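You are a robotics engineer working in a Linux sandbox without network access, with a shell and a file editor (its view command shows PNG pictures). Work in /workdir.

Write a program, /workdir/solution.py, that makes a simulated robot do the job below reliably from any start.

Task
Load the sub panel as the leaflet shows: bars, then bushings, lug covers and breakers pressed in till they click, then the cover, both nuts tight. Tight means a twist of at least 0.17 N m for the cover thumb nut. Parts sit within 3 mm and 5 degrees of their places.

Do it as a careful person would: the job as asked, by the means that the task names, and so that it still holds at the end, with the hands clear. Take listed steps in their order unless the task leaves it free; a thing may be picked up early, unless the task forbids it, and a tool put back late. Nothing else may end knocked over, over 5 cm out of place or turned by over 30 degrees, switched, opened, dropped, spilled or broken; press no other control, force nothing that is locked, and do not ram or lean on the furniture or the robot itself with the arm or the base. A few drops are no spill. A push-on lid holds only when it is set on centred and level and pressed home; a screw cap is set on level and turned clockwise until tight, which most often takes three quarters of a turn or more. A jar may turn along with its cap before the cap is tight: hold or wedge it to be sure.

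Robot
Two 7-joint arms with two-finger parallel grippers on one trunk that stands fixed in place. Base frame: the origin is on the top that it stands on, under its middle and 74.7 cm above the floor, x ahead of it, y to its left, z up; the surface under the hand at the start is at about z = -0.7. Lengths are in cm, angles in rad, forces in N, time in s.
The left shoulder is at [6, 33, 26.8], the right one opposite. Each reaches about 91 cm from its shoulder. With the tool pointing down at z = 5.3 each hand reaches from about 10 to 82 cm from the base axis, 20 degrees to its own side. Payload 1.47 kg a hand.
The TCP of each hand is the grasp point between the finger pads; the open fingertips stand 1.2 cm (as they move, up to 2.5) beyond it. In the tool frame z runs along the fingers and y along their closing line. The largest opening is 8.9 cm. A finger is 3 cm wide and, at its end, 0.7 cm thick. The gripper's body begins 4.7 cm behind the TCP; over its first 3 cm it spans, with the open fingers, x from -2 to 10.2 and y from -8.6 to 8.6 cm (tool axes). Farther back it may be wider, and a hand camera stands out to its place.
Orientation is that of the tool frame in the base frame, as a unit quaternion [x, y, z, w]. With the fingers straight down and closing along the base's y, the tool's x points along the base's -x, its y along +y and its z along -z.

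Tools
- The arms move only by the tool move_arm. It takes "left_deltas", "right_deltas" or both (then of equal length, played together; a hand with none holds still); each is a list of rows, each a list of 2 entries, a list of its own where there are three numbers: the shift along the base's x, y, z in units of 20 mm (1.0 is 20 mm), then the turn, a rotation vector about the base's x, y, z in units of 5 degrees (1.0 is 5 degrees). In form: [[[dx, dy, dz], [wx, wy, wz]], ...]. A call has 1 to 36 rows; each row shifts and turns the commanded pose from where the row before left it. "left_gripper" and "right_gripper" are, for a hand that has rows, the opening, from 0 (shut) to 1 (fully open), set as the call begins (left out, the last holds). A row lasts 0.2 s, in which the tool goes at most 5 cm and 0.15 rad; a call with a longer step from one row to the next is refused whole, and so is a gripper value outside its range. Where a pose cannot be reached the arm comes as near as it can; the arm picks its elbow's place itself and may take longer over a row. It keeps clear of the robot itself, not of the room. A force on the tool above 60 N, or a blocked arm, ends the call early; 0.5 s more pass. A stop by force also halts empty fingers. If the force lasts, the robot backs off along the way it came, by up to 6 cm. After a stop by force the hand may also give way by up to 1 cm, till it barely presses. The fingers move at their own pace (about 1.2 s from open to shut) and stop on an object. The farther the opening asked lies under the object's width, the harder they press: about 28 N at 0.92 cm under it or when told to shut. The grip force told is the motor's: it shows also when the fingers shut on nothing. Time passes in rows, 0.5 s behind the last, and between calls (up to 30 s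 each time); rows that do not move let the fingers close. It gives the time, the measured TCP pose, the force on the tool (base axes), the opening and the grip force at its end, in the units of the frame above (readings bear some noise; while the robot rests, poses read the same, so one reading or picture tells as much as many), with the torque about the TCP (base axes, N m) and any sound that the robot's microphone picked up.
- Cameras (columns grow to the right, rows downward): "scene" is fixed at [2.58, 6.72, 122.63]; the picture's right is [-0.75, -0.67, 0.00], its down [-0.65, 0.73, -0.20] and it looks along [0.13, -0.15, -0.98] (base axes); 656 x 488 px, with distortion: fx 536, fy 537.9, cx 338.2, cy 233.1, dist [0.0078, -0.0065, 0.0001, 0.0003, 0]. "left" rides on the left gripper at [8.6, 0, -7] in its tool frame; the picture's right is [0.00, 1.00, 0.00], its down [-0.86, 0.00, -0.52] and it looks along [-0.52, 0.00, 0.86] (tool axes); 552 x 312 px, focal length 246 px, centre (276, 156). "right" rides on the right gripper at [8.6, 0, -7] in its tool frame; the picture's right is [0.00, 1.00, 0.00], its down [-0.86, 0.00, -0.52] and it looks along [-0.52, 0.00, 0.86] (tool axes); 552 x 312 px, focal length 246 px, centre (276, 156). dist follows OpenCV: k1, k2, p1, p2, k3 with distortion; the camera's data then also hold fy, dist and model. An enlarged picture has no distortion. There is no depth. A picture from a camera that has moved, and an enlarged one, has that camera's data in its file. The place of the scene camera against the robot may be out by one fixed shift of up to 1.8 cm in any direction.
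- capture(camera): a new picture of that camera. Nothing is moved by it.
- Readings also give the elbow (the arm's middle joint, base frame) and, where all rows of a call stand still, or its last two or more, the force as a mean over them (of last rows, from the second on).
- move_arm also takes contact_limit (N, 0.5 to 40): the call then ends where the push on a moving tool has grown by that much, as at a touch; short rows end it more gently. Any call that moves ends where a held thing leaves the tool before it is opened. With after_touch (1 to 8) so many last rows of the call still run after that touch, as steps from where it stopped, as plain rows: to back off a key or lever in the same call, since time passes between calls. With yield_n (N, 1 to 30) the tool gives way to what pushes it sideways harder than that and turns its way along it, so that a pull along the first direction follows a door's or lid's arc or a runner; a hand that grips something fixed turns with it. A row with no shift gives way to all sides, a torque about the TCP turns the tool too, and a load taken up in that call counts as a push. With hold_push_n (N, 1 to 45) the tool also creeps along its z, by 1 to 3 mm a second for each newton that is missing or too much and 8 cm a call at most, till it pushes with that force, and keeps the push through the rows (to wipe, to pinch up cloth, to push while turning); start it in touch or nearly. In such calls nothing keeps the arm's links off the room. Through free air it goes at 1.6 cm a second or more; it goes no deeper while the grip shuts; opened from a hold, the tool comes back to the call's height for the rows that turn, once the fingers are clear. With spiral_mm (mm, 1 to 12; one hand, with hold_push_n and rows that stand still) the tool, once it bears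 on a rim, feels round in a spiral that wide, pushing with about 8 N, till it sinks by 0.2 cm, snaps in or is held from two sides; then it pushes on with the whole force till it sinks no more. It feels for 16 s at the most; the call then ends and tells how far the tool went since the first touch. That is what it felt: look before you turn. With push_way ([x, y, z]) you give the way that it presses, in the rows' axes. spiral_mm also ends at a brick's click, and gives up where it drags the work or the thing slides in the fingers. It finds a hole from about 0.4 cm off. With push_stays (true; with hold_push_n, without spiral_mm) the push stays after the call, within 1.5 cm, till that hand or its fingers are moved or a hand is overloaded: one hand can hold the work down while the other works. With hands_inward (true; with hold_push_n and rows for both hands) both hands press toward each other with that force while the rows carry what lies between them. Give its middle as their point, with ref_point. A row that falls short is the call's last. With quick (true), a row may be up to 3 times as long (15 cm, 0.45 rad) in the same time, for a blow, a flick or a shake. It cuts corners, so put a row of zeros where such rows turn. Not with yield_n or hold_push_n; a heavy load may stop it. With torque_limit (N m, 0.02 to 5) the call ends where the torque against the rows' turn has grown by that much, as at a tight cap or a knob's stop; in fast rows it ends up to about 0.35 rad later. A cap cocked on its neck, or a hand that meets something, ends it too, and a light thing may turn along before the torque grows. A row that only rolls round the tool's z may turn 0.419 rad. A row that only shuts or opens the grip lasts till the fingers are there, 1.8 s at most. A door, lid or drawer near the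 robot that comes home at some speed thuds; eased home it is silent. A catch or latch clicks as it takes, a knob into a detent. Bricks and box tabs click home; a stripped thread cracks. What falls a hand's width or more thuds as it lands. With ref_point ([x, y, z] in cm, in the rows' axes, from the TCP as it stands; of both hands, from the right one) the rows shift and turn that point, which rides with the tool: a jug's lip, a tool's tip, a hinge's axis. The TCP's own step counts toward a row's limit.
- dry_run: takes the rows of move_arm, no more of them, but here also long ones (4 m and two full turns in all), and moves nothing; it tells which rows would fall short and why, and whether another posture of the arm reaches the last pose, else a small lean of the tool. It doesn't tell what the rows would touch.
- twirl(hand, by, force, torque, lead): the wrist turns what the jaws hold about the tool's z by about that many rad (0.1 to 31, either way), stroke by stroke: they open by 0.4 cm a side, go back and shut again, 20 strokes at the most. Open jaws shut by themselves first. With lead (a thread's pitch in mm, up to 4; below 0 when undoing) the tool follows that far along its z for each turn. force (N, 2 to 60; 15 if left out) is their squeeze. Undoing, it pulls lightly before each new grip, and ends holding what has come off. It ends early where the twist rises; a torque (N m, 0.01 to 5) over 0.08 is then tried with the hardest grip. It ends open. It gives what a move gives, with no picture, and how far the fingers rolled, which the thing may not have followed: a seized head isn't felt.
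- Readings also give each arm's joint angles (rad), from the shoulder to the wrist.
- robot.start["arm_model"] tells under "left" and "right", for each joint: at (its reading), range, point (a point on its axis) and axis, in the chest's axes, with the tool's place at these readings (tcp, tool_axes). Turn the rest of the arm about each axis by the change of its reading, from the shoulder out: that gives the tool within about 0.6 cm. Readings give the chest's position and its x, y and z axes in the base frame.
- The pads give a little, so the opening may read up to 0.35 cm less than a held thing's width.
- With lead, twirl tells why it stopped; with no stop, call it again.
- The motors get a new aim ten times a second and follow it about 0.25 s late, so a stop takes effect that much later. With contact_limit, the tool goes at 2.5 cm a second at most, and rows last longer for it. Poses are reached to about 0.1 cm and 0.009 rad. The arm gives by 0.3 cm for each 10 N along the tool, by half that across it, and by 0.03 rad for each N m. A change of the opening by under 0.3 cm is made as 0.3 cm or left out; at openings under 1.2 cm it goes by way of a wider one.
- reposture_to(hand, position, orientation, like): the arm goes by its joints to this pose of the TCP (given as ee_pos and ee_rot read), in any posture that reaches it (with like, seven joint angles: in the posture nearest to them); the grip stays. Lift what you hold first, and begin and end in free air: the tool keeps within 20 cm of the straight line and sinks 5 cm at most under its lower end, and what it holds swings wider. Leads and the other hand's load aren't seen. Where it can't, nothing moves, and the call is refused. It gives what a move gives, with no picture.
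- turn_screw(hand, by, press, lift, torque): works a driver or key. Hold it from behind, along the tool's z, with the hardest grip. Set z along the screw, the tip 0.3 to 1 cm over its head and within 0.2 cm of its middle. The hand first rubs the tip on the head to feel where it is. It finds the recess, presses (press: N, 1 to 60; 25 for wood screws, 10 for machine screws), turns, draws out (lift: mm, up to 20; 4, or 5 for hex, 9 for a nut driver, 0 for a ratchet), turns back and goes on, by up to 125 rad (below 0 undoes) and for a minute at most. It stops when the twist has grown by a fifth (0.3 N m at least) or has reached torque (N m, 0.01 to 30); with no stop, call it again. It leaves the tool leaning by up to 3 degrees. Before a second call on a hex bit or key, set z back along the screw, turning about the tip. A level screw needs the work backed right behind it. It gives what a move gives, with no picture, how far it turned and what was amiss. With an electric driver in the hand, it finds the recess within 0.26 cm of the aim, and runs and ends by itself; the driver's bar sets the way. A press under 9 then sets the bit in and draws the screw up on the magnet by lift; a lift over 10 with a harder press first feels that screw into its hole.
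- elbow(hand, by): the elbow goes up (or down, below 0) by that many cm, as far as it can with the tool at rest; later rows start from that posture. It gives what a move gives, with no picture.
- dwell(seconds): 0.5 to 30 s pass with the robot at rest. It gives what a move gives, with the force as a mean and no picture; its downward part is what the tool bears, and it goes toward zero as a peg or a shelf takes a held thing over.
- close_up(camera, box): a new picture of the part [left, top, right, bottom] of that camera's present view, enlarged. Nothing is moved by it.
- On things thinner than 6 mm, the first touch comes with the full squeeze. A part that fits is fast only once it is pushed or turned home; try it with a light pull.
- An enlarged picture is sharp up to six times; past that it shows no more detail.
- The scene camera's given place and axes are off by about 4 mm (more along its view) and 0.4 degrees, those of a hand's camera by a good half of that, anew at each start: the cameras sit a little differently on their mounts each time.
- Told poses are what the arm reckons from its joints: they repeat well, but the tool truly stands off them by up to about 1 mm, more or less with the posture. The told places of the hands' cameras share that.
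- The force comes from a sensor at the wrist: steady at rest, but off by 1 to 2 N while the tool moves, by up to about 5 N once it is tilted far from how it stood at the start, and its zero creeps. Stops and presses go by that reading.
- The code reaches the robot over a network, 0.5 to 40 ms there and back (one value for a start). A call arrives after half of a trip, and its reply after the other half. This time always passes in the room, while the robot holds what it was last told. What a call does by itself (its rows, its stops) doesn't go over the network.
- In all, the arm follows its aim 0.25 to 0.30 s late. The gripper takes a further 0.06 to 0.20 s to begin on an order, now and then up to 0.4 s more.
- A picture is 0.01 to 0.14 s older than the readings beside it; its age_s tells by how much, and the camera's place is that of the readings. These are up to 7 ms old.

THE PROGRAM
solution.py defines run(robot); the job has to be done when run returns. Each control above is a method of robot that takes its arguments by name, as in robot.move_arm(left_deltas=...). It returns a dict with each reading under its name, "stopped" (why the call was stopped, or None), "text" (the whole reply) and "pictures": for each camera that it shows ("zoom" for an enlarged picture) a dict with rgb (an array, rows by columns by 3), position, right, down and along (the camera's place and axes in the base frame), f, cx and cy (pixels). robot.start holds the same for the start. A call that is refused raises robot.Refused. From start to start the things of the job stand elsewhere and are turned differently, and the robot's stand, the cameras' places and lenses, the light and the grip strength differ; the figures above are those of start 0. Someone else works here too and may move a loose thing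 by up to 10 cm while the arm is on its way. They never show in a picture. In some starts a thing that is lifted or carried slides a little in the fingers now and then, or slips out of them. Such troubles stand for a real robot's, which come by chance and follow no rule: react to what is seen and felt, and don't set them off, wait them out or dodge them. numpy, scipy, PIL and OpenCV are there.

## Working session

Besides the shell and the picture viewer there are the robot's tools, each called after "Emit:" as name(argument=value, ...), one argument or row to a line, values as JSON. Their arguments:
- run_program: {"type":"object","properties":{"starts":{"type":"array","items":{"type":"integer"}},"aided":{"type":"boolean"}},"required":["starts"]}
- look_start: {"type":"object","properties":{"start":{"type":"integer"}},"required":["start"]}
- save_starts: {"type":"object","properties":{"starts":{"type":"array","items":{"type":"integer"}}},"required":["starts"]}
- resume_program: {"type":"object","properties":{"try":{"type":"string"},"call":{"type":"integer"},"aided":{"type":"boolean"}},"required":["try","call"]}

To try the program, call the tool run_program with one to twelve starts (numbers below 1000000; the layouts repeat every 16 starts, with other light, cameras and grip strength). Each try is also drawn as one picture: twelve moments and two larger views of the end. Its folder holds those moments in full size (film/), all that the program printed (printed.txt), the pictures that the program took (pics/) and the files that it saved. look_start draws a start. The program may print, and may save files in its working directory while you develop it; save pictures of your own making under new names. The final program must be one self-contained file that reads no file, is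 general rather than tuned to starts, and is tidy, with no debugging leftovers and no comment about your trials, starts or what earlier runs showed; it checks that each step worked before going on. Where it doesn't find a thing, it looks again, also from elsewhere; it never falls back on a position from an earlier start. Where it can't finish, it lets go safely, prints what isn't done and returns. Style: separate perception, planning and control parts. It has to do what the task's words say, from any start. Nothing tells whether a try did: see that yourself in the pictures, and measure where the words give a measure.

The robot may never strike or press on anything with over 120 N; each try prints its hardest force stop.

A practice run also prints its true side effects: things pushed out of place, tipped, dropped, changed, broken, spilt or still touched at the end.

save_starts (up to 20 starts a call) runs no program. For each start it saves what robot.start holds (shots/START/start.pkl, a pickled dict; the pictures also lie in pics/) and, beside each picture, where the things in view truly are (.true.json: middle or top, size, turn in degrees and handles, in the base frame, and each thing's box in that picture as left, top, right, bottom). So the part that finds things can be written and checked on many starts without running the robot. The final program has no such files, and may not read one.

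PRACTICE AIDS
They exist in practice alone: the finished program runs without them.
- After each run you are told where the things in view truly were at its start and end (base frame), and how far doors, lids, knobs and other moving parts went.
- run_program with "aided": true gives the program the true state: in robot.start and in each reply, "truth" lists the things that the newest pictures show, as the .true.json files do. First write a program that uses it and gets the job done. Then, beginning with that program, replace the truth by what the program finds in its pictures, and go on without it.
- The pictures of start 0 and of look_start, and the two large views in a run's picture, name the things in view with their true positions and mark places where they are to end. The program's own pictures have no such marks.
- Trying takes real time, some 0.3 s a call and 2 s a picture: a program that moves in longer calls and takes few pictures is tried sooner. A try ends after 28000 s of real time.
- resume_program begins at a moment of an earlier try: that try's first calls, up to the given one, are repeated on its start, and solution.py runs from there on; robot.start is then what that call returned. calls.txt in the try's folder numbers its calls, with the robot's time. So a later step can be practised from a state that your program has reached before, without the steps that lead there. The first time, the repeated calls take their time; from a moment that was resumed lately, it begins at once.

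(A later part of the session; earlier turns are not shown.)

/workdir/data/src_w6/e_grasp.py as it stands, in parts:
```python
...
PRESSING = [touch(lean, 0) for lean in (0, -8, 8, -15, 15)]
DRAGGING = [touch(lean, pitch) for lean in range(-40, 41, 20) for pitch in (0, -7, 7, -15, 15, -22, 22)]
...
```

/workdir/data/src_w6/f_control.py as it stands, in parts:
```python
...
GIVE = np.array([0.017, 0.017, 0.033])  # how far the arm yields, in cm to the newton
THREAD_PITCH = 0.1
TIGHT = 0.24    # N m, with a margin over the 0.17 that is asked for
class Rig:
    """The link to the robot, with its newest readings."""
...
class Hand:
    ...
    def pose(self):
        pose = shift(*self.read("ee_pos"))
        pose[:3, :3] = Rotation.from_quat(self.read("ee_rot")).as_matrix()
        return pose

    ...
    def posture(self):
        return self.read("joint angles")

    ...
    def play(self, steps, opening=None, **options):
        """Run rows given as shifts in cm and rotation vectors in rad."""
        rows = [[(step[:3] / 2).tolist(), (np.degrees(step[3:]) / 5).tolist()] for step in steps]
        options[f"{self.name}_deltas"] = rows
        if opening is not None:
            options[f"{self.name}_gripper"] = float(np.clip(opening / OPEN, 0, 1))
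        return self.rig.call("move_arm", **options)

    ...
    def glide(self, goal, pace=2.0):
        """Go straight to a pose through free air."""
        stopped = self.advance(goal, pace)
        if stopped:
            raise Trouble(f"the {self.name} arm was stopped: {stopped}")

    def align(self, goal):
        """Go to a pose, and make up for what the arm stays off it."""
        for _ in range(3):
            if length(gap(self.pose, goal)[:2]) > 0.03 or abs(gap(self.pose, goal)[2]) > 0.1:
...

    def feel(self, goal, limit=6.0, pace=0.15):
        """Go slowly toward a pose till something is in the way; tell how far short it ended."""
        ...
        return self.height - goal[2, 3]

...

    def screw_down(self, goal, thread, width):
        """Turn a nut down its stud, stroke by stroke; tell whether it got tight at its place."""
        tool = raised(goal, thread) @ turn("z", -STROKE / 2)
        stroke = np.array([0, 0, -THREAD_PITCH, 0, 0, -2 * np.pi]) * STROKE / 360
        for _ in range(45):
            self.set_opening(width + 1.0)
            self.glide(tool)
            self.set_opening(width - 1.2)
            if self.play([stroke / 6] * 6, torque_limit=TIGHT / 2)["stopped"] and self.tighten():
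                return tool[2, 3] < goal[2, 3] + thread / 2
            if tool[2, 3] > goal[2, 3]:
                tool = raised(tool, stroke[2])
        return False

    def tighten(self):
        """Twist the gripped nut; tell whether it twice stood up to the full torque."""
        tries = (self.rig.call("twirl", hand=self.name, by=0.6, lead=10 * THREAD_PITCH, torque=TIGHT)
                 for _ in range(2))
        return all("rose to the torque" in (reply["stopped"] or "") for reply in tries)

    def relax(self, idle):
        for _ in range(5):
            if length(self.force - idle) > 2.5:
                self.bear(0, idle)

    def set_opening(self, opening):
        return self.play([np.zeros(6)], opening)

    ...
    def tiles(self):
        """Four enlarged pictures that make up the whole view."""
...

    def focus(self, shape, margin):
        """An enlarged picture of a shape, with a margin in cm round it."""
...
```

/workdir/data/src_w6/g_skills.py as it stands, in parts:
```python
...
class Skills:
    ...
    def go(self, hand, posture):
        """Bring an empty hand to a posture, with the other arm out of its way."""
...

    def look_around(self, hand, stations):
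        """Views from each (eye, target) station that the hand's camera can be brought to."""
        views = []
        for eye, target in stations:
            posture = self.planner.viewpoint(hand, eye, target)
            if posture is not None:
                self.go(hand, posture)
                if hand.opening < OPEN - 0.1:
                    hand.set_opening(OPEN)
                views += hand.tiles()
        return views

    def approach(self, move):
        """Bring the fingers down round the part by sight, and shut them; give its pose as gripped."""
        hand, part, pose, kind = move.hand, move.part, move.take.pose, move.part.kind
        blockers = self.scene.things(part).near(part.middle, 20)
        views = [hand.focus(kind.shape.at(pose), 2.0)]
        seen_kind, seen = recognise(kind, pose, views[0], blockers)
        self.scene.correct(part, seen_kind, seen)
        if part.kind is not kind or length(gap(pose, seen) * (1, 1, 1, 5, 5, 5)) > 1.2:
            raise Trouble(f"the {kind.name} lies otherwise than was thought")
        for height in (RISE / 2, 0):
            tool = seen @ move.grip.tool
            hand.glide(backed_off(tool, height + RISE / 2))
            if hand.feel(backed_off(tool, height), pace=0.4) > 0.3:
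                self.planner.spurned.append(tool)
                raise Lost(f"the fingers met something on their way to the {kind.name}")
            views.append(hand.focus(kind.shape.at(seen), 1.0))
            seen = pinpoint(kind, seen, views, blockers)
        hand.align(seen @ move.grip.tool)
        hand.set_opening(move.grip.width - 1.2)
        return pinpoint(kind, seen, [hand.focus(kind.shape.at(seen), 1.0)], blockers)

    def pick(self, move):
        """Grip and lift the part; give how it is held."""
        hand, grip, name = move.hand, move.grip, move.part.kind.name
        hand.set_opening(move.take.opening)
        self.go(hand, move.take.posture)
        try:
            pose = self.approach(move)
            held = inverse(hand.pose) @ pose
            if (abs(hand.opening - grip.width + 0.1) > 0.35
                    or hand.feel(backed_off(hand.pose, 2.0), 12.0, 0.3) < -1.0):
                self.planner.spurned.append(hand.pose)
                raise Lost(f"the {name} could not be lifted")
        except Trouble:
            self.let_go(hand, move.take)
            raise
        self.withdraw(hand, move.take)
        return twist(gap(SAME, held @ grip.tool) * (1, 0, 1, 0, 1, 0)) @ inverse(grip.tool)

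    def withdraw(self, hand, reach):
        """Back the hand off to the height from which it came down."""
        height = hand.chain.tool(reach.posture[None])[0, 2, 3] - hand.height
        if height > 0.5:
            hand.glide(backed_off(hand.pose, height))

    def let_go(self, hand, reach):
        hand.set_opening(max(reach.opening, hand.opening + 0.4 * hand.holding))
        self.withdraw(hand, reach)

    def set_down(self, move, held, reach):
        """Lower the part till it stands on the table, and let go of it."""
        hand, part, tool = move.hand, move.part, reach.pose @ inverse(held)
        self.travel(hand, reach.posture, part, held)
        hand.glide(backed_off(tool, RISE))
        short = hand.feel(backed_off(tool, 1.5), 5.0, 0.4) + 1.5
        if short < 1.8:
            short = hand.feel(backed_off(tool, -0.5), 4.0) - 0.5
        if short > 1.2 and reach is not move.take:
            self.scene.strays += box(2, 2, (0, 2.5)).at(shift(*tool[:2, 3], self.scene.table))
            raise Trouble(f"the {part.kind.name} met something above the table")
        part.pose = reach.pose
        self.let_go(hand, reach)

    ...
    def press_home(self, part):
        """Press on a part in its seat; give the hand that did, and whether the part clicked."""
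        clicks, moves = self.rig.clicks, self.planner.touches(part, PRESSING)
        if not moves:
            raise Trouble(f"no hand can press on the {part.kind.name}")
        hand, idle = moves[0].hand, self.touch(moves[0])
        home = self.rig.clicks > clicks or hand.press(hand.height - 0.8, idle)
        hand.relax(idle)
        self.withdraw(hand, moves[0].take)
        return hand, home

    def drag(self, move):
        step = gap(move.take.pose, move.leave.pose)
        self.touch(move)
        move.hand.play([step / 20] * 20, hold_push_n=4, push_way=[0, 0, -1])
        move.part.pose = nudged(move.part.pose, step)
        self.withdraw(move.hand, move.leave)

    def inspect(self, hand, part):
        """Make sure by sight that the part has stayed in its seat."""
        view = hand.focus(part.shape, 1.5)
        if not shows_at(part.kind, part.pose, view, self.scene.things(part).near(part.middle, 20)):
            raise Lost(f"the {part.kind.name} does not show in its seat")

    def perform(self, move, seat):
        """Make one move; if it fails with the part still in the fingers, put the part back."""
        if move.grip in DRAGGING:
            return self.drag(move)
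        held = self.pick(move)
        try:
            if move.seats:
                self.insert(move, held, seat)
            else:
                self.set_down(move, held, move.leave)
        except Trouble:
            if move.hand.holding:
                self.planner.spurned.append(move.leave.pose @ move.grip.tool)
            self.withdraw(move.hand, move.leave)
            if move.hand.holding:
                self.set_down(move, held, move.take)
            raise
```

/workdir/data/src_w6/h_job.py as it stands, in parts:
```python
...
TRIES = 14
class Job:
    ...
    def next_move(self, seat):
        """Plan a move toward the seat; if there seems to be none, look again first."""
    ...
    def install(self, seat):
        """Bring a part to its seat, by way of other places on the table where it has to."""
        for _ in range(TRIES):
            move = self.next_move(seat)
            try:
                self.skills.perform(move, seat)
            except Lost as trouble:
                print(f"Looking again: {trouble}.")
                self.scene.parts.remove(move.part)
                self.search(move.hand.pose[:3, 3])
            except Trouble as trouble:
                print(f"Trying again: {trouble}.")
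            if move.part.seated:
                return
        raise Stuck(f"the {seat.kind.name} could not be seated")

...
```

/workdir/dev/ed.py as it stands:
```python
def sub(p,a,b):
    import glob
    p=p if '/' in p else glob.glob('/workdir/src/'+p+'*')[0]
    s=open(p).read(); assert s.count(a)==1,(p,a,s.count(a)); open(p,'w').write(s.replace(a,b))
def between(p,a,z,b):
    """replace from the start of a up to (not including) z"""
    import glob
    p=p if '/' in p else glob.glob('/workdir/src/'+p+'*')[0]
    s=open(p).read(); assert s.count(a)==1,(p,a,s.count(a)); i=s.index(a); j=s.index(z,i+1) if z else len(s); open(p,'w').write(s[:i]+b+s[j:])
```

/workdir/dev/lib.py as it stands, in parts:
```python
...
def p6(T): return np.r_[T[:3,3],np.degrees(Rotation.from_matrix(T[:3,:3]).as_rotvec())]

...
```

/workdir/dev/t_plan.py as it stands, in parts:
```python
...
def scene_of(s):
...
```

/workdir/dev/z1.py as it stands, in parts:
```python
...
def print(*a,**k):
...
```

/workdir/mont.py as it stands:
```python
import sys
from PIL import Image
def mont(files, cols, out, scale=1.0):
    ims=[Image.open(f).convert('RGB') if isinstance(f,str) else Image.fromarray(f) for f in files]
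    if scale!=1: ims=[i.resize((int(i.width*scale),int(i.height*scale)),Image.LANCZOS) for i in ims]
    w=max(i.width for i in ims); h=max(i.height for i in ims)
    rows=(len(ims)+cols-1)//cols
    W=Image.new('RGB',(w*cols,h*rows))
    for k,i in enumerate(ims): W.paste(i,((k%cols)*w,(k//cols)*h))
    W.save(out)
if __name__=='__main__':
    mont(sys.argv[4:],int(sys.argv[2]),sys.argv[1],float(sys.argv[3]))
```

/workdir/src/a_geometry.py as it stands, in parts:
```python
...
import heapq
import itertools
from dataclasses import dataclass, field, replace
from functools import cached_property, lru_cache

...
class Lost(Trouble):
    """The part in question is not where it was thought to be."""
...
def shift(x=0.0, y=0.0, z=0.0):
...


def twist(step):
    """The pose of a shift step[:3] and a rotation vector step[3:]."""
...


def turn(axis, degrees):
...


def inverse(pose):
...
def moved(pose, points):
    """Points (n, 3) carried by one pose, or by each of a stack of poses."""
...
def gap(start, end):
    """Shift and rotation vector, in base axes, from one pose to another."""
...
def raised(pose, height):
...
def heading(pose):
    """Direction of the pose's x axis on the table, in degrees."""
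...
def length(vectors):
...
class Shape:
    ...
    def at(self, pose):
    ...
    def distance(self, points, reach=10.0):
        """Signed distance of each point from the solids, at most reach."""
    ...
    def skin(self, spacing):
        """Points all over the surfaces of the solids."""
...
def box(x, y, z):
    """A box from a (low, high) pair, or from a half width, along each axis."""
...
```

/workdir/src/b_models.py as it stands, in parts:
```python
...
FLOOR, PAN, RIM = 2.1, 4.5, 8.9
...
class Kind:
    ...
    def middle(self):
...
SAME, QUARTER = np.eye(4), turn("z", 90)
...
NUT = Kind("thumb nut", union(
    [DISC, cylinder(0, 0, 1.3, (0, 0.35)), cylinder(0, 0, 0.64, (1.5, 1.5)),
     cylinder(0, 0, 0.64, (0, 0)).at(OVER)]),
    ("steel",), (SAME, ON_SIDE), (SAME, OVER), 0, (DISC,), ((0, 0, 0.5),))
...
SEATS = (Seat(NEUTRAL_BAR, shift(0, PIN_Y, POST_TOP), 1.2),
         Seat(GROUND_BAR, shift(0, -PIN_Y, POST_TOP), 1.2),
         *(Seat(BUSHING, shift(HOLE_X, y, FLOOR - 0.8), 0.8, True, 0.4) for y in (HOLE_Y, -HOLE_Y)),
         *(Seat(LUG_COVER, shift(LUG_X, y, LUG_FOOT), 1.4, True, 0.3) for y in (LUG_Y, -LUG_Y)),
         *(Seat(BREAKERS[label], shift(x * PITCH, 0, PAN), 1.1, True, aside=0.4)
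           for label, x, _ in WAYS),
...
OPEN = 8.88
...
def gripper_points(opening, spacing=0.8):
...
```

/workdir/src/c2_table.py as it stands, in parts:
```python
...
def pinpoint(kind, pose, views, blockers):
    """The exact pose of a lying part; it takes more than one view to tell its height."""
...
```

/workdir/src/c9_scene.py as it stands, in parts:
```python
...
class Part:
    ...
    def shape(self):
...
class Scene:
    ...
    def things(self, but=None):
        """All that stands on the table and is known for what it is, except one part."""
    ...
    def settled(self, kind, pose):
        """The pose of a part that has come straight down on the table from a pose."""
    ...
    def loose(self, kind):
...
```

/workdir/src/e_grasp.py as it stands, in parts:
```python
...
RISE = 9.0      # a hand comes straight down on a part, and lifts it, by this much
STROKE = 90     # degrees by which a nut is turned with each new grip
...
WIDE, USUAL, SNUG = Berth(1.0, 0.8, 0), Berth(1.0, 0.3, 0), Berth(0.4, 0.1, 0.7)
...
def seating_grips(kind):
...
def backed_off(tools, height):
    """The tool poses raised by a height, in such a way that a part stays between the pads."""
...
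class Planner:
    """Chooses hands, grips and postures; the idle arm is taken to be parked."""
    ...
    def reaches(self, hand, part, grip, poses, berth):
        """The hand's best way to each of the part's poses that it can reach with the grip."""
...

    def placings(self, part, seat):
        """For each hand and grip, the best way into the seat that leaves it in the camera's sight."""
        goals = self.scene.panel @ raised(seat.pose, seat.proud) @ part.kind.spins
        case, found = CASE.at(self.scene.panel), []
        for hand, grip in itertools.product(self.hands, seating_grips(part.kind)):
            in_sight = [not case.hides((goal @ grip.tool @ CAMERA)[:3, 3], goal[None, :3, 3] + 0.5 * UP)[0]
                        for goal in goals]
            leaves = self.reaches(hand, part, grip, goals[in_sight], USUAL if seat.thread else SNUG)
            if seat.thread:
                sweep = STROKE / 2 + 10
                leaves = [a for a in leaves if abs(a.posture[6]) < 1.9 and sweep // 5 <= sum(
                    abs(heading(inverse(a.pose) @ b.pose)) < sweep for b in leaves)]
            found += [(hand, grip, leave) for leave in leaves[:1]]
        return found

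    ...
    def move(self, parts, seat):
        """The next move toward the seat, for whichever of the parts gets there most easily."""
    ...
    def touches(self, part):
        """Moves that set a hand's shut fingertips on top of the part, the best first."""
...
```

```bash
cd /workdir; cat > dev/r.py <<'E'
from ed import *
sub('g_',"""            if posture is not None:
                self.go(hand, posture)
                if hand.opening < OPEN - 0.1:
                    hand.set_opening(OPEN)
                views += hand.tiles()
""","""            if posture is not None:
                with suppress(NoWay):
                    self.go(hand, posture)
                    if hand.opening < OPEN - 0.1:
                        hand.set_opening(OPEN)
                    views += hand.tiles()
""")
sub('a_',"import itertools\n","import itertools\nfrom contextlib import suppress\n")
between('g_',"        for height in (RISE / 2, 0):","    def withdraw(",'''        for height in (RISE / 2, 0):
            tool = seen @ move.grip.tool
            hand.glide(backed_off(tool, height + RISE / 2))
            hand.feel(backed_off(tool, height), pace=0.4)
            if length(gap(hand.pose, backed_off(tool, height)) * (1, 1, 1, 5, 5, 5)) > 0.45:
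                self.planner.spurned.append(tool)
                raise Lost(f"the fingers did not get to the {kind.name}")
            views.append(hand.focus(kind.shape.at(seen), 1.0))
            seen = pinpoint(kind, seen, views, blockers)
        hand.align(seen @ move.grip.tool)
        if move.grip.settle:
            hand.feel(raised(hand.pose, -move.grip.settle), 4.0)
        hand.set_opening(move.grip.width - 1.2)
        return pinpoint(kind, seen, [hand.focus(kind.shape.at(seen), 1.0)], blockers)

    def pick(self, move):
        """Grip and lift the part; give how it is held."""
        hand, grip, part = move.hand, move.grip, move.part
        hand.set_opening(move.take.opening)
        try:
            self.go(hand, move.take.posture)
        except NoWay:
            self.planner.spurned.append(move.take.pose @ grip.tool)
            raise
        try:
            part.pose = self.approach(move)
            held = inverse(hand.pose) @ part.pose
            if abs(hand.opening - grip.width + 0.1) > 0.35 or not self.lift(move):
                self.planner.spurned.append(part.pose @ grip.tool)
                raise Lost(f"the {part.kind.name} could not be lifted")
        except Trouble:
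            self.let_go(hand, move.take)
            raise
        self.withdraw(hand, move.take)
        return twist(gap(SAME, held @ grip.tool) * (1, 0, 1, 0, 1, 0)) @ inverse(grip.tool)

    def lift(self, move):
        """Draw the gripped part out from under the panel if need be; tell whether it then came up."""
        hand, way = move.hand, self.planner.way_out(move.part, move.grip)
        if way.any():
            hand.feel(shift(*way) @ hand.pose, 12.0, 0.3)
            move.take.pose = shift(*way) @ move.take.pose
        return hand.feel(backed_off(hand.pose, 2.0), 16.0, 0.3) > -1.0

''')
sub('g_',"""        part.pose = reach.pose
        self.let_go""","""        part.pose = reach.pose if reach is move.take else self.scene.settled(part.kind, reach.pose)
        self.let_go""")
sub('g_',"self.planner.touches(part, PRESSING)","self.planner.touches(part)")
between('g_',"    def drag(self, move):","    def inspect(","")
sub('g_',"""        if move.grip in DRAGGING:
            return self.drag(move)
""","")
sub('e_',"""    def placings(self, part, seat):""",'''    def way_out(self, part, grip):
        """The shortest clear shift along the table after which the panel does not overhang the part."""
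        overhang = box(15.75, 9.25, (-1, RIM)).at(self.scene.panel)
        near = self.scene.things(part).near(part.middle, 25)
        body = part.shape.skin(0.5)
        if overhang.distance(body).min() > 0 or part.middle[2] > self.scene.table + FLOOR:
            return np.zeros(3)
        load = np.concatenate([body, moved(part.pose @ grip.tool, gripper_points(grip.width))])
        room = min(0.2, near.distance(load).min() - 0.05)
        ways = np.array([turn("z", a)[:3, 0] for a in range(0, 360, 10)]) @ self.scene.panel[:3, :3].T
        for far in np.arange(0.4, 8, 0.4):
            ways = ways[near.distance(load + far * ways[:, None], 1).min(1, initial=1) > room]
            out = overhang.distance(body + far * ways[:, None]).min(1, initial=1)
            if (out > 0).any():
                return far * ways[np.argmax(out)]
        return np.zeros(3)

    def placings(self, part, seat):''')
E
cd dev; python3 r.py; cd ..; grep -n "slippery" src/*.py
```

```text
src/e_grasp.py:169:        self.slippery = []  # grips out of which a part has slipped
src/e_grasp.py:220:                cost += 2 * sum(other.width == grip.width for other in self.slippery)
```

```bash
cd /workdir; cat > dev/r.py <<'E'
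from ed import *
between('f_',"    def screw_down(","    def tighten(",'''    def screw_down(self, goal, thread, width):
        """Turn a nut down its stud, stroke by stroke; tell whether it got tight at its place.

        On its way back the hand gives way to the side push that it felt during the stroke.
        """
        start = raised(goal, thread) @ turn("z", -STROKE / 2)
        stroke = np.array([0, 0, -THREAD_PITCH, 0, 0, -2 * np.pi]) * STROKE / 360
        self.set_opening(width + 1.0)
        back = gap(self.pose, start)
        for count in range(70):
            self.play([back / 12] * 12)
            idle = self.force
            self.set_opening(width - 1.2)
            if not self.holding:
                return False
            gripped, descent = self.force, count * THREAD_PITCH * STROKE / 360
            stroke[2] *= descent < thread
            stopped = self.play([stroke / 6] * 6, torque_limit=TIGHT / 2)["stopped"]
            if stopped and self.tighten():
                return descent > thread / 2
            push = (gripped + self.force) / 2 - idle
            self.set_opening(width + 1.0)
            back = (gap(self.pose, raised(start, -min(descent, thread))) if stopped
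                    else np.append(push * GIVE * (0.5, 0.5, 0), -stroke[3:]))
        return False

''')
sub('h_',"""        for _ in range(TRIES):
            move = self.next_move(seat)
""","""        self.planner.slippery.clear()
        for _ in range(TRIES):
            move = self.next_move(seat)
""")
sub('g_',"""        except Trouble:
            if move.hand.holding:
                self.planner.spurned.append(move.leave.pose @ move.grip.tool)
""","""        except Trouble:
            if move.hand.holding:
                self.planner.spurned.append(move.leave.pose @ move.grip.tool)
""")
sub('h_',"""                self.scene.parts.remove(move.part)
""","""                self.planner.slippery.append(move.grip)
                self.scene.parts.remove(move.part)
""")
sub('e_',"# grips out of which a part has slipped","# grips with which the present part was lost")
E
cd dev; python3 r.py; cat > r.py <<'E'
from t_plan import *
for s in (18,21,24):
    S=scene_of(s); rig=Rig(R); pl=Planner(list(rig.hands.values()),S)
    print(s,p6(S.panel))
    for p in S.parts:
        if p.kind is NUT: print('  nut',p.middle,moved(inverse(S.panel),p.middle[None]),p.pose[2,2])
    for seat in SEATS[:-2]:
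        p=S.loose(seat.kind)[0]; p.pose=S.panel@seat.pose; p.seated=True
    for seat in SEATS[-2:]:
        part=S.loose(NUT)[0]
        goals = S.panel @ raised(seat.pose, seat.proud) @ part.kind.spins
        print('  seat',goals[0,:3,3],[(h.name,round(l.cost,1)) for h,g,l in pl.placings(part,seat)])
        if s==24:
          for h in pl.hands:
            L=pl.reaches(h,part,seating_grips(NUT)[0],goals,USUAL)
            print('    ',h.name,sorted((round(heading(l.pose)),round(l.posture[6],1),round(l.cost)) for l in L))
E
python3 r.py
```

```text
18 [ 29.139  15.048  -0.586   0.     -0.    -86.274]
  nut [18.3   26.7    0.164] [[-12.331 -10.059   0.75 ]] 1.0
  nut [24.9   33.1    0.164] [[-18.289  -3.057   0.75 ]] 1.0
  seat [35.34  29.081  8.564] [('left', np.float64(4.7)), ('right', np.float64(7.6))]
  seat [22.937  1.016  8.564] [('left', np.float64(2.9)), ('right', np.float64(2.9))]
21 [ 30.835  13.933  -0.861   0.      0.    -92.773]
  nut [15.5   29.2   -0.111] [[-14.507 -16.056   0.75 ]] 1.0
  nut [42.5   25.    -0.111] [[-11.619  11.116   0.75 ]] 1.0000000000000002
  seat [38.585 27.173  8.289] [('left', np.float64(3.3)), ('right', np.float64(7.2))]
  seat [23.085  0.692  8.289] [('left', np.float64(2.9)), ('right', np.float64(2.9))]
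24 [ 26.51  -24.239  -0.67    0.001   0.001 -92.913]
  nut [ 44.5  -14.6    0.08] [[-10.541  17.477   0.75 ]] 1.0
  nut [41.3  -8.9   0.08] [[-16.071  13.992   0.75 ]] 1.0
  seat [ 34.292 -11.018   8.48 ] [('left', np.float64(3.2)), ('right', np.float64(2.9))]
     left [(-173, np.float64(1.1), 3), (-163, np.float64(1.3), 3), (-153, np.float64(1.5), 3), (-143, np.float64(1.6), 3), (-133, np.float64(1.8), 3), (-123, np.float64(2.0), 3), (-113, np.float64(2.2), 3), (-103, np.float64(2.3), 3), (-93, np.float64(2.5), 3), (-83, np.float64(2.6), 4), (-73, np.float64(2.6), 4), (-63, np.float64(2.8), 6), (-53, np.float64(-2.8), 6), (-43, np.float64(-2.6), 4), (-33, np.float64(-2.4), 4), (-23, np.float64(-2.5), 3), (-13, np.float64(-2.4), 3), (-3, np.float64(-2.2), 3), (7, np.float64(-2.0), 3), (17, np.float64(-1.8), 3), (27, np.float64(-1.7), 3), (37, np.float64(-1.5), 3), (47, np.float64(-1.3), 3), (57, np.float64(-1.1), 3), (67, np.float64(-1.0), 3), (77, np.float64(-0.8), 3), (87, np.float64(-0.6), 3), (97, np.float64(-0.4), 3), (107, np.float64(-0.3), 3), (117, np.float64(-0.1), 3), (127, np.float64(0.1), 3), (137, np.float64(0.3), 3), (147, np.float64(0.4), 3), (157, np.float64(0.6), 3), (167, np.float64(0.8), 3), (177, np.float64(0.9), 3)]
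     right [(-173, np.float64(0.5), 3), (-163, np.float64(0.4), 3), (-153, np.float64(0.2), 3), (-143, np.float64(0.0), 3), (-133, np.float64(-0.2), 3), (-123, np.float64(-0.3), 3), (-113, np.float64(-0.5), 3), (-103, np.float64(-0.7), 3), (-93, np.float64(-0.9), 3), (-83, np.float64(-1.0), 3), (-73, np.float64(-1.2), 3), (-63, np.float64(-1.4), 3), (-53, np.float64(-1.6), 3), (-43, np.float64(-1.7), 3), (-33, np.float64(-1.9), 3), (-23, np.float64(-2.1), 3), (-13, np.float64(-2.3), 3), (-3, np.float64(-2.4), 3), (7, np.float64(-2.4), 3), (17, np.float64(-2.4), 3), (27, np.float64(-2.6), 4), (37, np.float64(-2.8), 7), (47, np.float64(2.6), 5), (57, np.float64(2.4), 3), (67, np.float64(2.5), 3), (77, np.float64(2.5), 3), (87, np.float64(2.3), 3), (97, np.float64(2.1), 3), (107, np.float64(1.9), 3), (117, np.float64(1.8), 3), (127, np.float64(1.6), 3), (137, np.float64(1.4), 3), (147, np.float64(1.2), 3), (157, np.float64(1.1), 3), (167, np.float64(0.9), 3), (177, np.float64(0.7), 3)]
  seat [ 18.728 -37.461   8.48 ] []
     left []
     right [(-173, np.float64(-2.2), 10), (-163, np.float64(-2.4), 10), (127, np.float64(-1.2), 10), (137, np.float64(-1.3), 11), (147, np.float64(-1.5), 12), (157, np.float64(-1.7), 11), (167, np.float64(-1.9), 11), (177, np.float64(-2.0), 12)]
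```

```bash
cd /workdir; cat > dev/r.py <<'E'
from lib import *
for s in range(16):
    tr={}
    for f in glob.glob(f'/workdir/shots/{s}/**/*.true.json',recursive=True):
        d=json.load(open(f))
        for t in (d if isinstance(d,list) else d.get('things',d)):
            tr[(t['name'],tuple(t.get('centre',t.get('top',[0]))))]=t
    pn=[t for t in tr.values() if 'sub panel' in t['name'] or t['name']=='panel']
    print(s,[(t['name'],t.get('centre'),t.get('yaw')) for t in pn],[t['centre'] for t in tr.values() if 'nut' in t['name']])
E
cd dev; python3 r.py
```

```text
0 [] [[34.6, 14.2, 0.1], [25.5, 20.1, 0.1]]
1 [] [[24.2, 17.3, 0.5], [46.4, 11.4, 0.5]]
2 [] [[18.3, 26.7, 0.2]]
3 [] [[51.1, 31.0, -0.2], [51.7, 21.9, -0.2]]
4 [] [[47.2, 34.2, 0.2]]
5 [] [[15.5, 29.2, -0.1], [42.5, 25.0, -0.1]]
6 [] [[43.9, -9.0, 0.3], [44.5, -0.8, 0.3]]
7 [] [[51.2, 15.6, 0.3], [41.3, 13.1, 0.3]]
8 [] [[44.5, -14.6, 0.1], [41.3, -8.9, 0.1]]
9 [] [[43.1, 33.2, 0.5], [42.2, 1.2, 0.5]]
10 [] [[46.1, 2.3, 0.0], [43.5, 7.6, 0.0]]
11 [] [[40.9, -5.9, 0.4], [57.5, 6.0, 0.4]]
12 [] [[47.4, 8.3, 0.1]]
13 [] [[48.2, -23.3, -0.1], [45.9, -7.7, -0.1]]
14 [] [[28.9, 35.4, 0.0], [49.6, 11.2, 0.0]]
15 [] [[35.3, 35.6, 0.3], [18.2, 42.9, 0.3]]
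```

```bash
cd /workdir; grep -l "dry_run" runs/*/calls.txt | head; grep -h -m3 "robot's body" runs/040_start21/log.txt runs/040_start18/log.txt | cut -c1-600; grep -c "robot's body" runs/04*/log.txt; ls runs | tail -30
```

```text
runs/041_start16/calls.txt
left hand out of reach, approached as far as the arm can: row 4 (row 4: the arm would meet the robot's body; short by 1.0 cm and 0.035 rad)
left hand out of reach, approached as far as the arm can: row 5 (row 5: the arm would meet the robot's body; short by 1.1 cm and 0.052 rad)
left hand out of reach, approached as far as the arm can: row 4 (row 4: the arm would meet the robot's body; short by 1.0 cm and 0.052 rad)
left hand out of reach, approached as far as the arm can: row 2 (row 2: the arm would meet the robot's body; short by 0.7 cm and 0.035 rad)
left hand out of reach, approached as far as the arm can: row 1 (row 1: the arm would meet the robot's body; short by 0.6 cm and 0.035 rad)
left hand out of reach, approached as far as the arm can: row 7 (row 7: the arm would meet the robot's body; short by 0.4 cm and 0.0 rad)
runs/040_start18/log.txt:4
runs/040_start20/log.txt:0
runs/040_start21/log.txt:8
runs/040_start22/log.txt:1
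runs/040_start23/log.txt:0
runs/040_start24/log.txt:1
runs/040_start25/log.txt:0
runs/040_start26/log.txt:0
runs/042_start24/log.txt:0
runs/043_start24/log.txt:0
runs/044_start24/log.txt:0
023_start16
024_start16
025_start16
026_start16
027_start16
028_start16
029_start16
030_start16
031_start16
032_start16
033_start16
034_start16
035_start16
036_start16
037_start16
038_start16
039_start17
039_start19
040_start18
040_start20
040_start21
040_start22
040_start23
040_start24
040_start25
040_start26
041_start16
042_start24
043_start24
044_start24
```

```bash
cd /workdir; tail -25 runs/040_start21/trace.txt | cut -c1-250; echo; tail -12 runs/040_start18/trace.txt | cut -c1-250; cat dev/x1.py | head -40
```

```text
  search [15.5 24.2 11.1]
  review [16 24] c1248 t2311 gone [] new ['thumb nut[15.5 29.3 -0.0]up1.0'] missing [] strays 10
thumb nut left to [15 24]up1 from [15.5 29.3 -0.0] up1.0 w0.0 tilt22 cost20 c1248 t2323
thumb nut left SEAT from [15.5 24.3 -0.0] up1.0 w2.6 tilt0 cost17 c1259 t2348
** Looking again: the thumb nut is not where it was. c1264 s273
  search [15.4 24.3 11.2]
  review [15 24] c1291 t2379 gone [] new ['thumb nut[15.5 29.3 -0.0]up1.0'] missing [] strays 10
thumb nut left to [15 24]up1 from [15.5 29.3 -0.0] up1.0 w0.0 tilt22 cost20 c1291 t2390
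thumb nut left SEAT from [15.5 24.3 -0.0] up1.0 w2.6 tilt0 cost18 c1302 t2415
** Looking again: the thumb nut is not where it was. c1307 s290
  search [15.5 24.2 11.2]
  review [15 24] c1333 t2444 gone [] new ['thumb nut[15.5 29.2 -0.0]up1.0'] missing [] strays 10
thumb nut left to [15 24]up1 from [15.5 29.2 -0.0] up1.0 w0.0 tilt22 cost20 c1333 t2455
thumb nut left SEAT from [15.5 24.2 -0.0] up1.0 w2.6 tilt0 cost17 c1344 t2480
** Looking again: the thumb nut is not where it was. c1349 s307
  search [15.5 24.3 11.2]
  review [16 24] c1377 t2512 gone [] new ['thumb nut[15.4 29.3 -0.1]up1.0'] missing [] strays 10
thumb nut left to [15 24]up1 from [15.4 29.3 -0.1] up1.0 w0.0 tilt22 cost20 c1377 t2524
thumb nut left SEAT from [15.4 24.3 -0.1] up1.0 w2.6 tilt0 cost17 c1388 t2551
** Looking again: the thumb nut is not where it was. c1393 s324
  search [15.4 24.2 11.1]
  review [15 24] c1419 t2580 gone [] new ['thumb nut[15.5 29.2 -0.0]up1.0'] missing [] strays 10
thumb nut left to [15 24]up1 from [15.5 29.2 -0.0] up1.0 w0.0 tilt22 cost20 c1419 t2593
** Stopped, because the thumb nut could not be seated. Not fitted: thumb nut. c1430 s340
end c1440 t2639 sim2143

  shows True [0.03 -0.05 0.01] 0.99 s85 [('[0.0 -0.0 0.0]', 0)]
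bushing right SEAT from [41.7 6.1 0.5] up1.0 w2.9 tilt10 cost13 c178 t361
  seen [0.04 -0.00 -0.10] [0 -0 -0] s86  [0.01 -0.02 0.01]0.78 [0.04 -0.01 0.06]0.76 [0.01 0.05 0.00]0.78
  inhand [-0.03 0.00 -0.03] [-0.0 -0.0 -0.0] 0.84 s90 panel [-0.02 0.06 0.12] 0.80
    [-0.06,-0.00>0.18] 0.17/3 0.17/3 0.16/5 0.16/4 | 0.15/6 0.07/9! 0.07/4 0.07/-1 0.07/-1 0.07/2 0.07/0
  shows True [-0.01 -0.01 -0.00] 0.70 s92 [('[0.0 0.1 0.2]', 0)]
bushing left SEAT from [6.5 21.9 0.6] up1.0 w2.9 tilt10 cost23 c218 t425
  seen [-0.03 0.02 -0.14] [0 -0 0] s93 
** Looking again: the fingers met something on their way to the bushing. c239 s94
  search [7.0 21.4 10.5]
** Stopped, because no clear way for the arm. Not fitted: bushing, lug cover, lug cover, 60 A breaker, 20 A breaker, 15 A breaker, 30 A breaker, GFI breaker, 15 A breaker, cover, thumb nut, thumb nut. c242 s94
end c247 t491 sim312
def run(robot):
    job=begin(robot,'/workdir/runs/040_start24/ck_%d.pkl'%CK); S=job.scene; sk=job.skills; pl=job.planner; part=S.loose(COVER)[0]; S.strays=Shape()
    def truth(hand):
        v=hand.picture(); t=[t for t in TRUTH[0] if t['name']=='gray panel cover']; return (t[0]['centre'],t[0]['tilt'],t[0]['yaw']) if t else (None,99,0)
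    def at(x,y,z,yaw,w,lean=0,aside=0): return shift(x,y,z)@turn('z',yaw)@turn('y',180)@turn('x',lean)@shift(aside,0,-fingertip(w))
    def edge(lean,z0=0.35):
        a=np.radians(lean); u=np.array([np.cos(a),-np.sin(a)]); A=np.array([3.92,2.5]); B=np.array([9.0,0]); w=(B-A)@u
        tip=np.array([3.92-(2.5-z0)*np.tan(a),z0])+u*w/2
        return shift(0,*tip)@turn('x',-lean)@turn('y',180)@shift(z=-fingertip(w)),w+1.0,w-1.2
    tests=[("edge9",*edge(9)),("edge5",*edge(5)),("edge5hi",*edge(5,0.55))]
    try:
      for name,tool,op,to in tests:
        opts=[(r.cost,h,g,r) for h in job.hands for roll in (0,180) for g in [Grip(tool@turn('z',roll),op-0.4,0)] for r in pl.reaches(h,part,g,part.pose@COVER.spins,SNUG)]
        if not opts: tr(name,'no reach'); continue
        _,hand,g,r=min(opts,key=lambda o:o[0]); hand.set_opening(op); sk.go(hand,r.posture)
        bl=S.things(part).near(part.middle,20); views=[hand.focus(COVER.shape.at(r.pose),2)]; _,seen=recognise(COVER,r.pose,views[0],bl)
        for hgt in (4.5,0):
            T=seen@g.tool; hand.glide(backed_off(T,hgt+4.5)); sh=hand.feel(backed_off(T,hgt),pace=0.4); views.append(hand.focus(COVER.shape.at(seen),1)); seen=pinpoint(COVER,seen,views,bl)
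        hand.align(seen@g.tool); idle=hand.force; hand.set_opening(to); T=hand.pose
        tr(name,hand.name,'short %.2f'%sh,'open',hand.opening,'grip',hand.read('grip_force'),f(hand.force-idle,1),truth(hand),'s%d'%len(SHOTS))
        for hgt in (1,2,3.5,5,5.01,5,5.01):
            hand.glide(raised(T,hgt),0.5)
            if hgt>4: job.rig.call('dwell',seconds=4)
            t=truth(hand); tr('  ',hgt,hand.opening,f(hand.force-idle,1),t)
            if hgt==5.01: cv2.imwrite('%s.png'%name,SHOTS[-1]['shot']['rgb'][...,::-1])
            if (hand.force-idle)[2]>-2 and hgt>1: break
        hand.feel(T,12,0.2); hand.set_opening(op); hand.glide(backed_off(hand.pose,9)); part.pose=seen
    except Trouble as e: tr('FAILED',e)
    finally: flush(); finish()
```

```bash
cd /workdir; ls runs/041_start16; head -c 3000 runs/041_start16/printed.txt; head -c 2500 runs/041_start16/trace.txt; grep -A6 -m2 "dry_run" runs/041_start16/log.txt | cut -c1-700; ls dev
```

```text
calls.txt
film
film.png
pics
printed.txt
probe.pkl
solution.py
none 1 20
none 1 45
{'stopped': None, 'text': 'left hand would fall short: row 15, 16, 17, 18, 19, 20, 21, 22, 23, 24, 25, 26, 27, 28, 29, 30, 31, 32, 33, 34, 35 (row 15: joint 4, 7 at its end (1 is at the shoulder); short by 0.6 cm and 0.0 rad; no clear posture reaches the last pose from here)', 'left hand would fall short': 'row 15, 16, 17, 18, 19, 20, 21, 22, 23, 24, 25, 26, 27, 28, 29, 30, 31, 32, 33, 34, 35 (row 15: joint 4, 7 at its end (1 is at the shoulder); short by 0.6 cm and 0.0 rad; no clear posture reaches the last pose from here)'}
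V1.pkl
cal4.pkl
chk_grip.py
dims.py
ed.py
harness.py
kin0.py
kin1.py
lg.py
lib.py
mk.sh
mv.py
pole.py
q.py
q2.py
r.py
r_nut.py
ref.py
rv.py
sh.py
t_cal.py
t_cal2.py
t_cal3.py
t_cam.py
t_col.py
t_col2.py
t_det.py
t_fing.py
t_kin.py
t_leaf.py
t_map.py
t_mod.py
t_parts.py
t_plan.py
t_seg.py
tl.py
tri1.py
wt.py
x.py
x1.py
x2.py
x3.py
x4.py
x5.py
x6.py
x_base.py
y1.py
y2.py
y3.py
y_m.py
z1.pyhead: cannot open 'runs/041_start16/trace.txt' for reading: No such file or directory
grep: runs/041_start16/log.txt: No such file or directory
```

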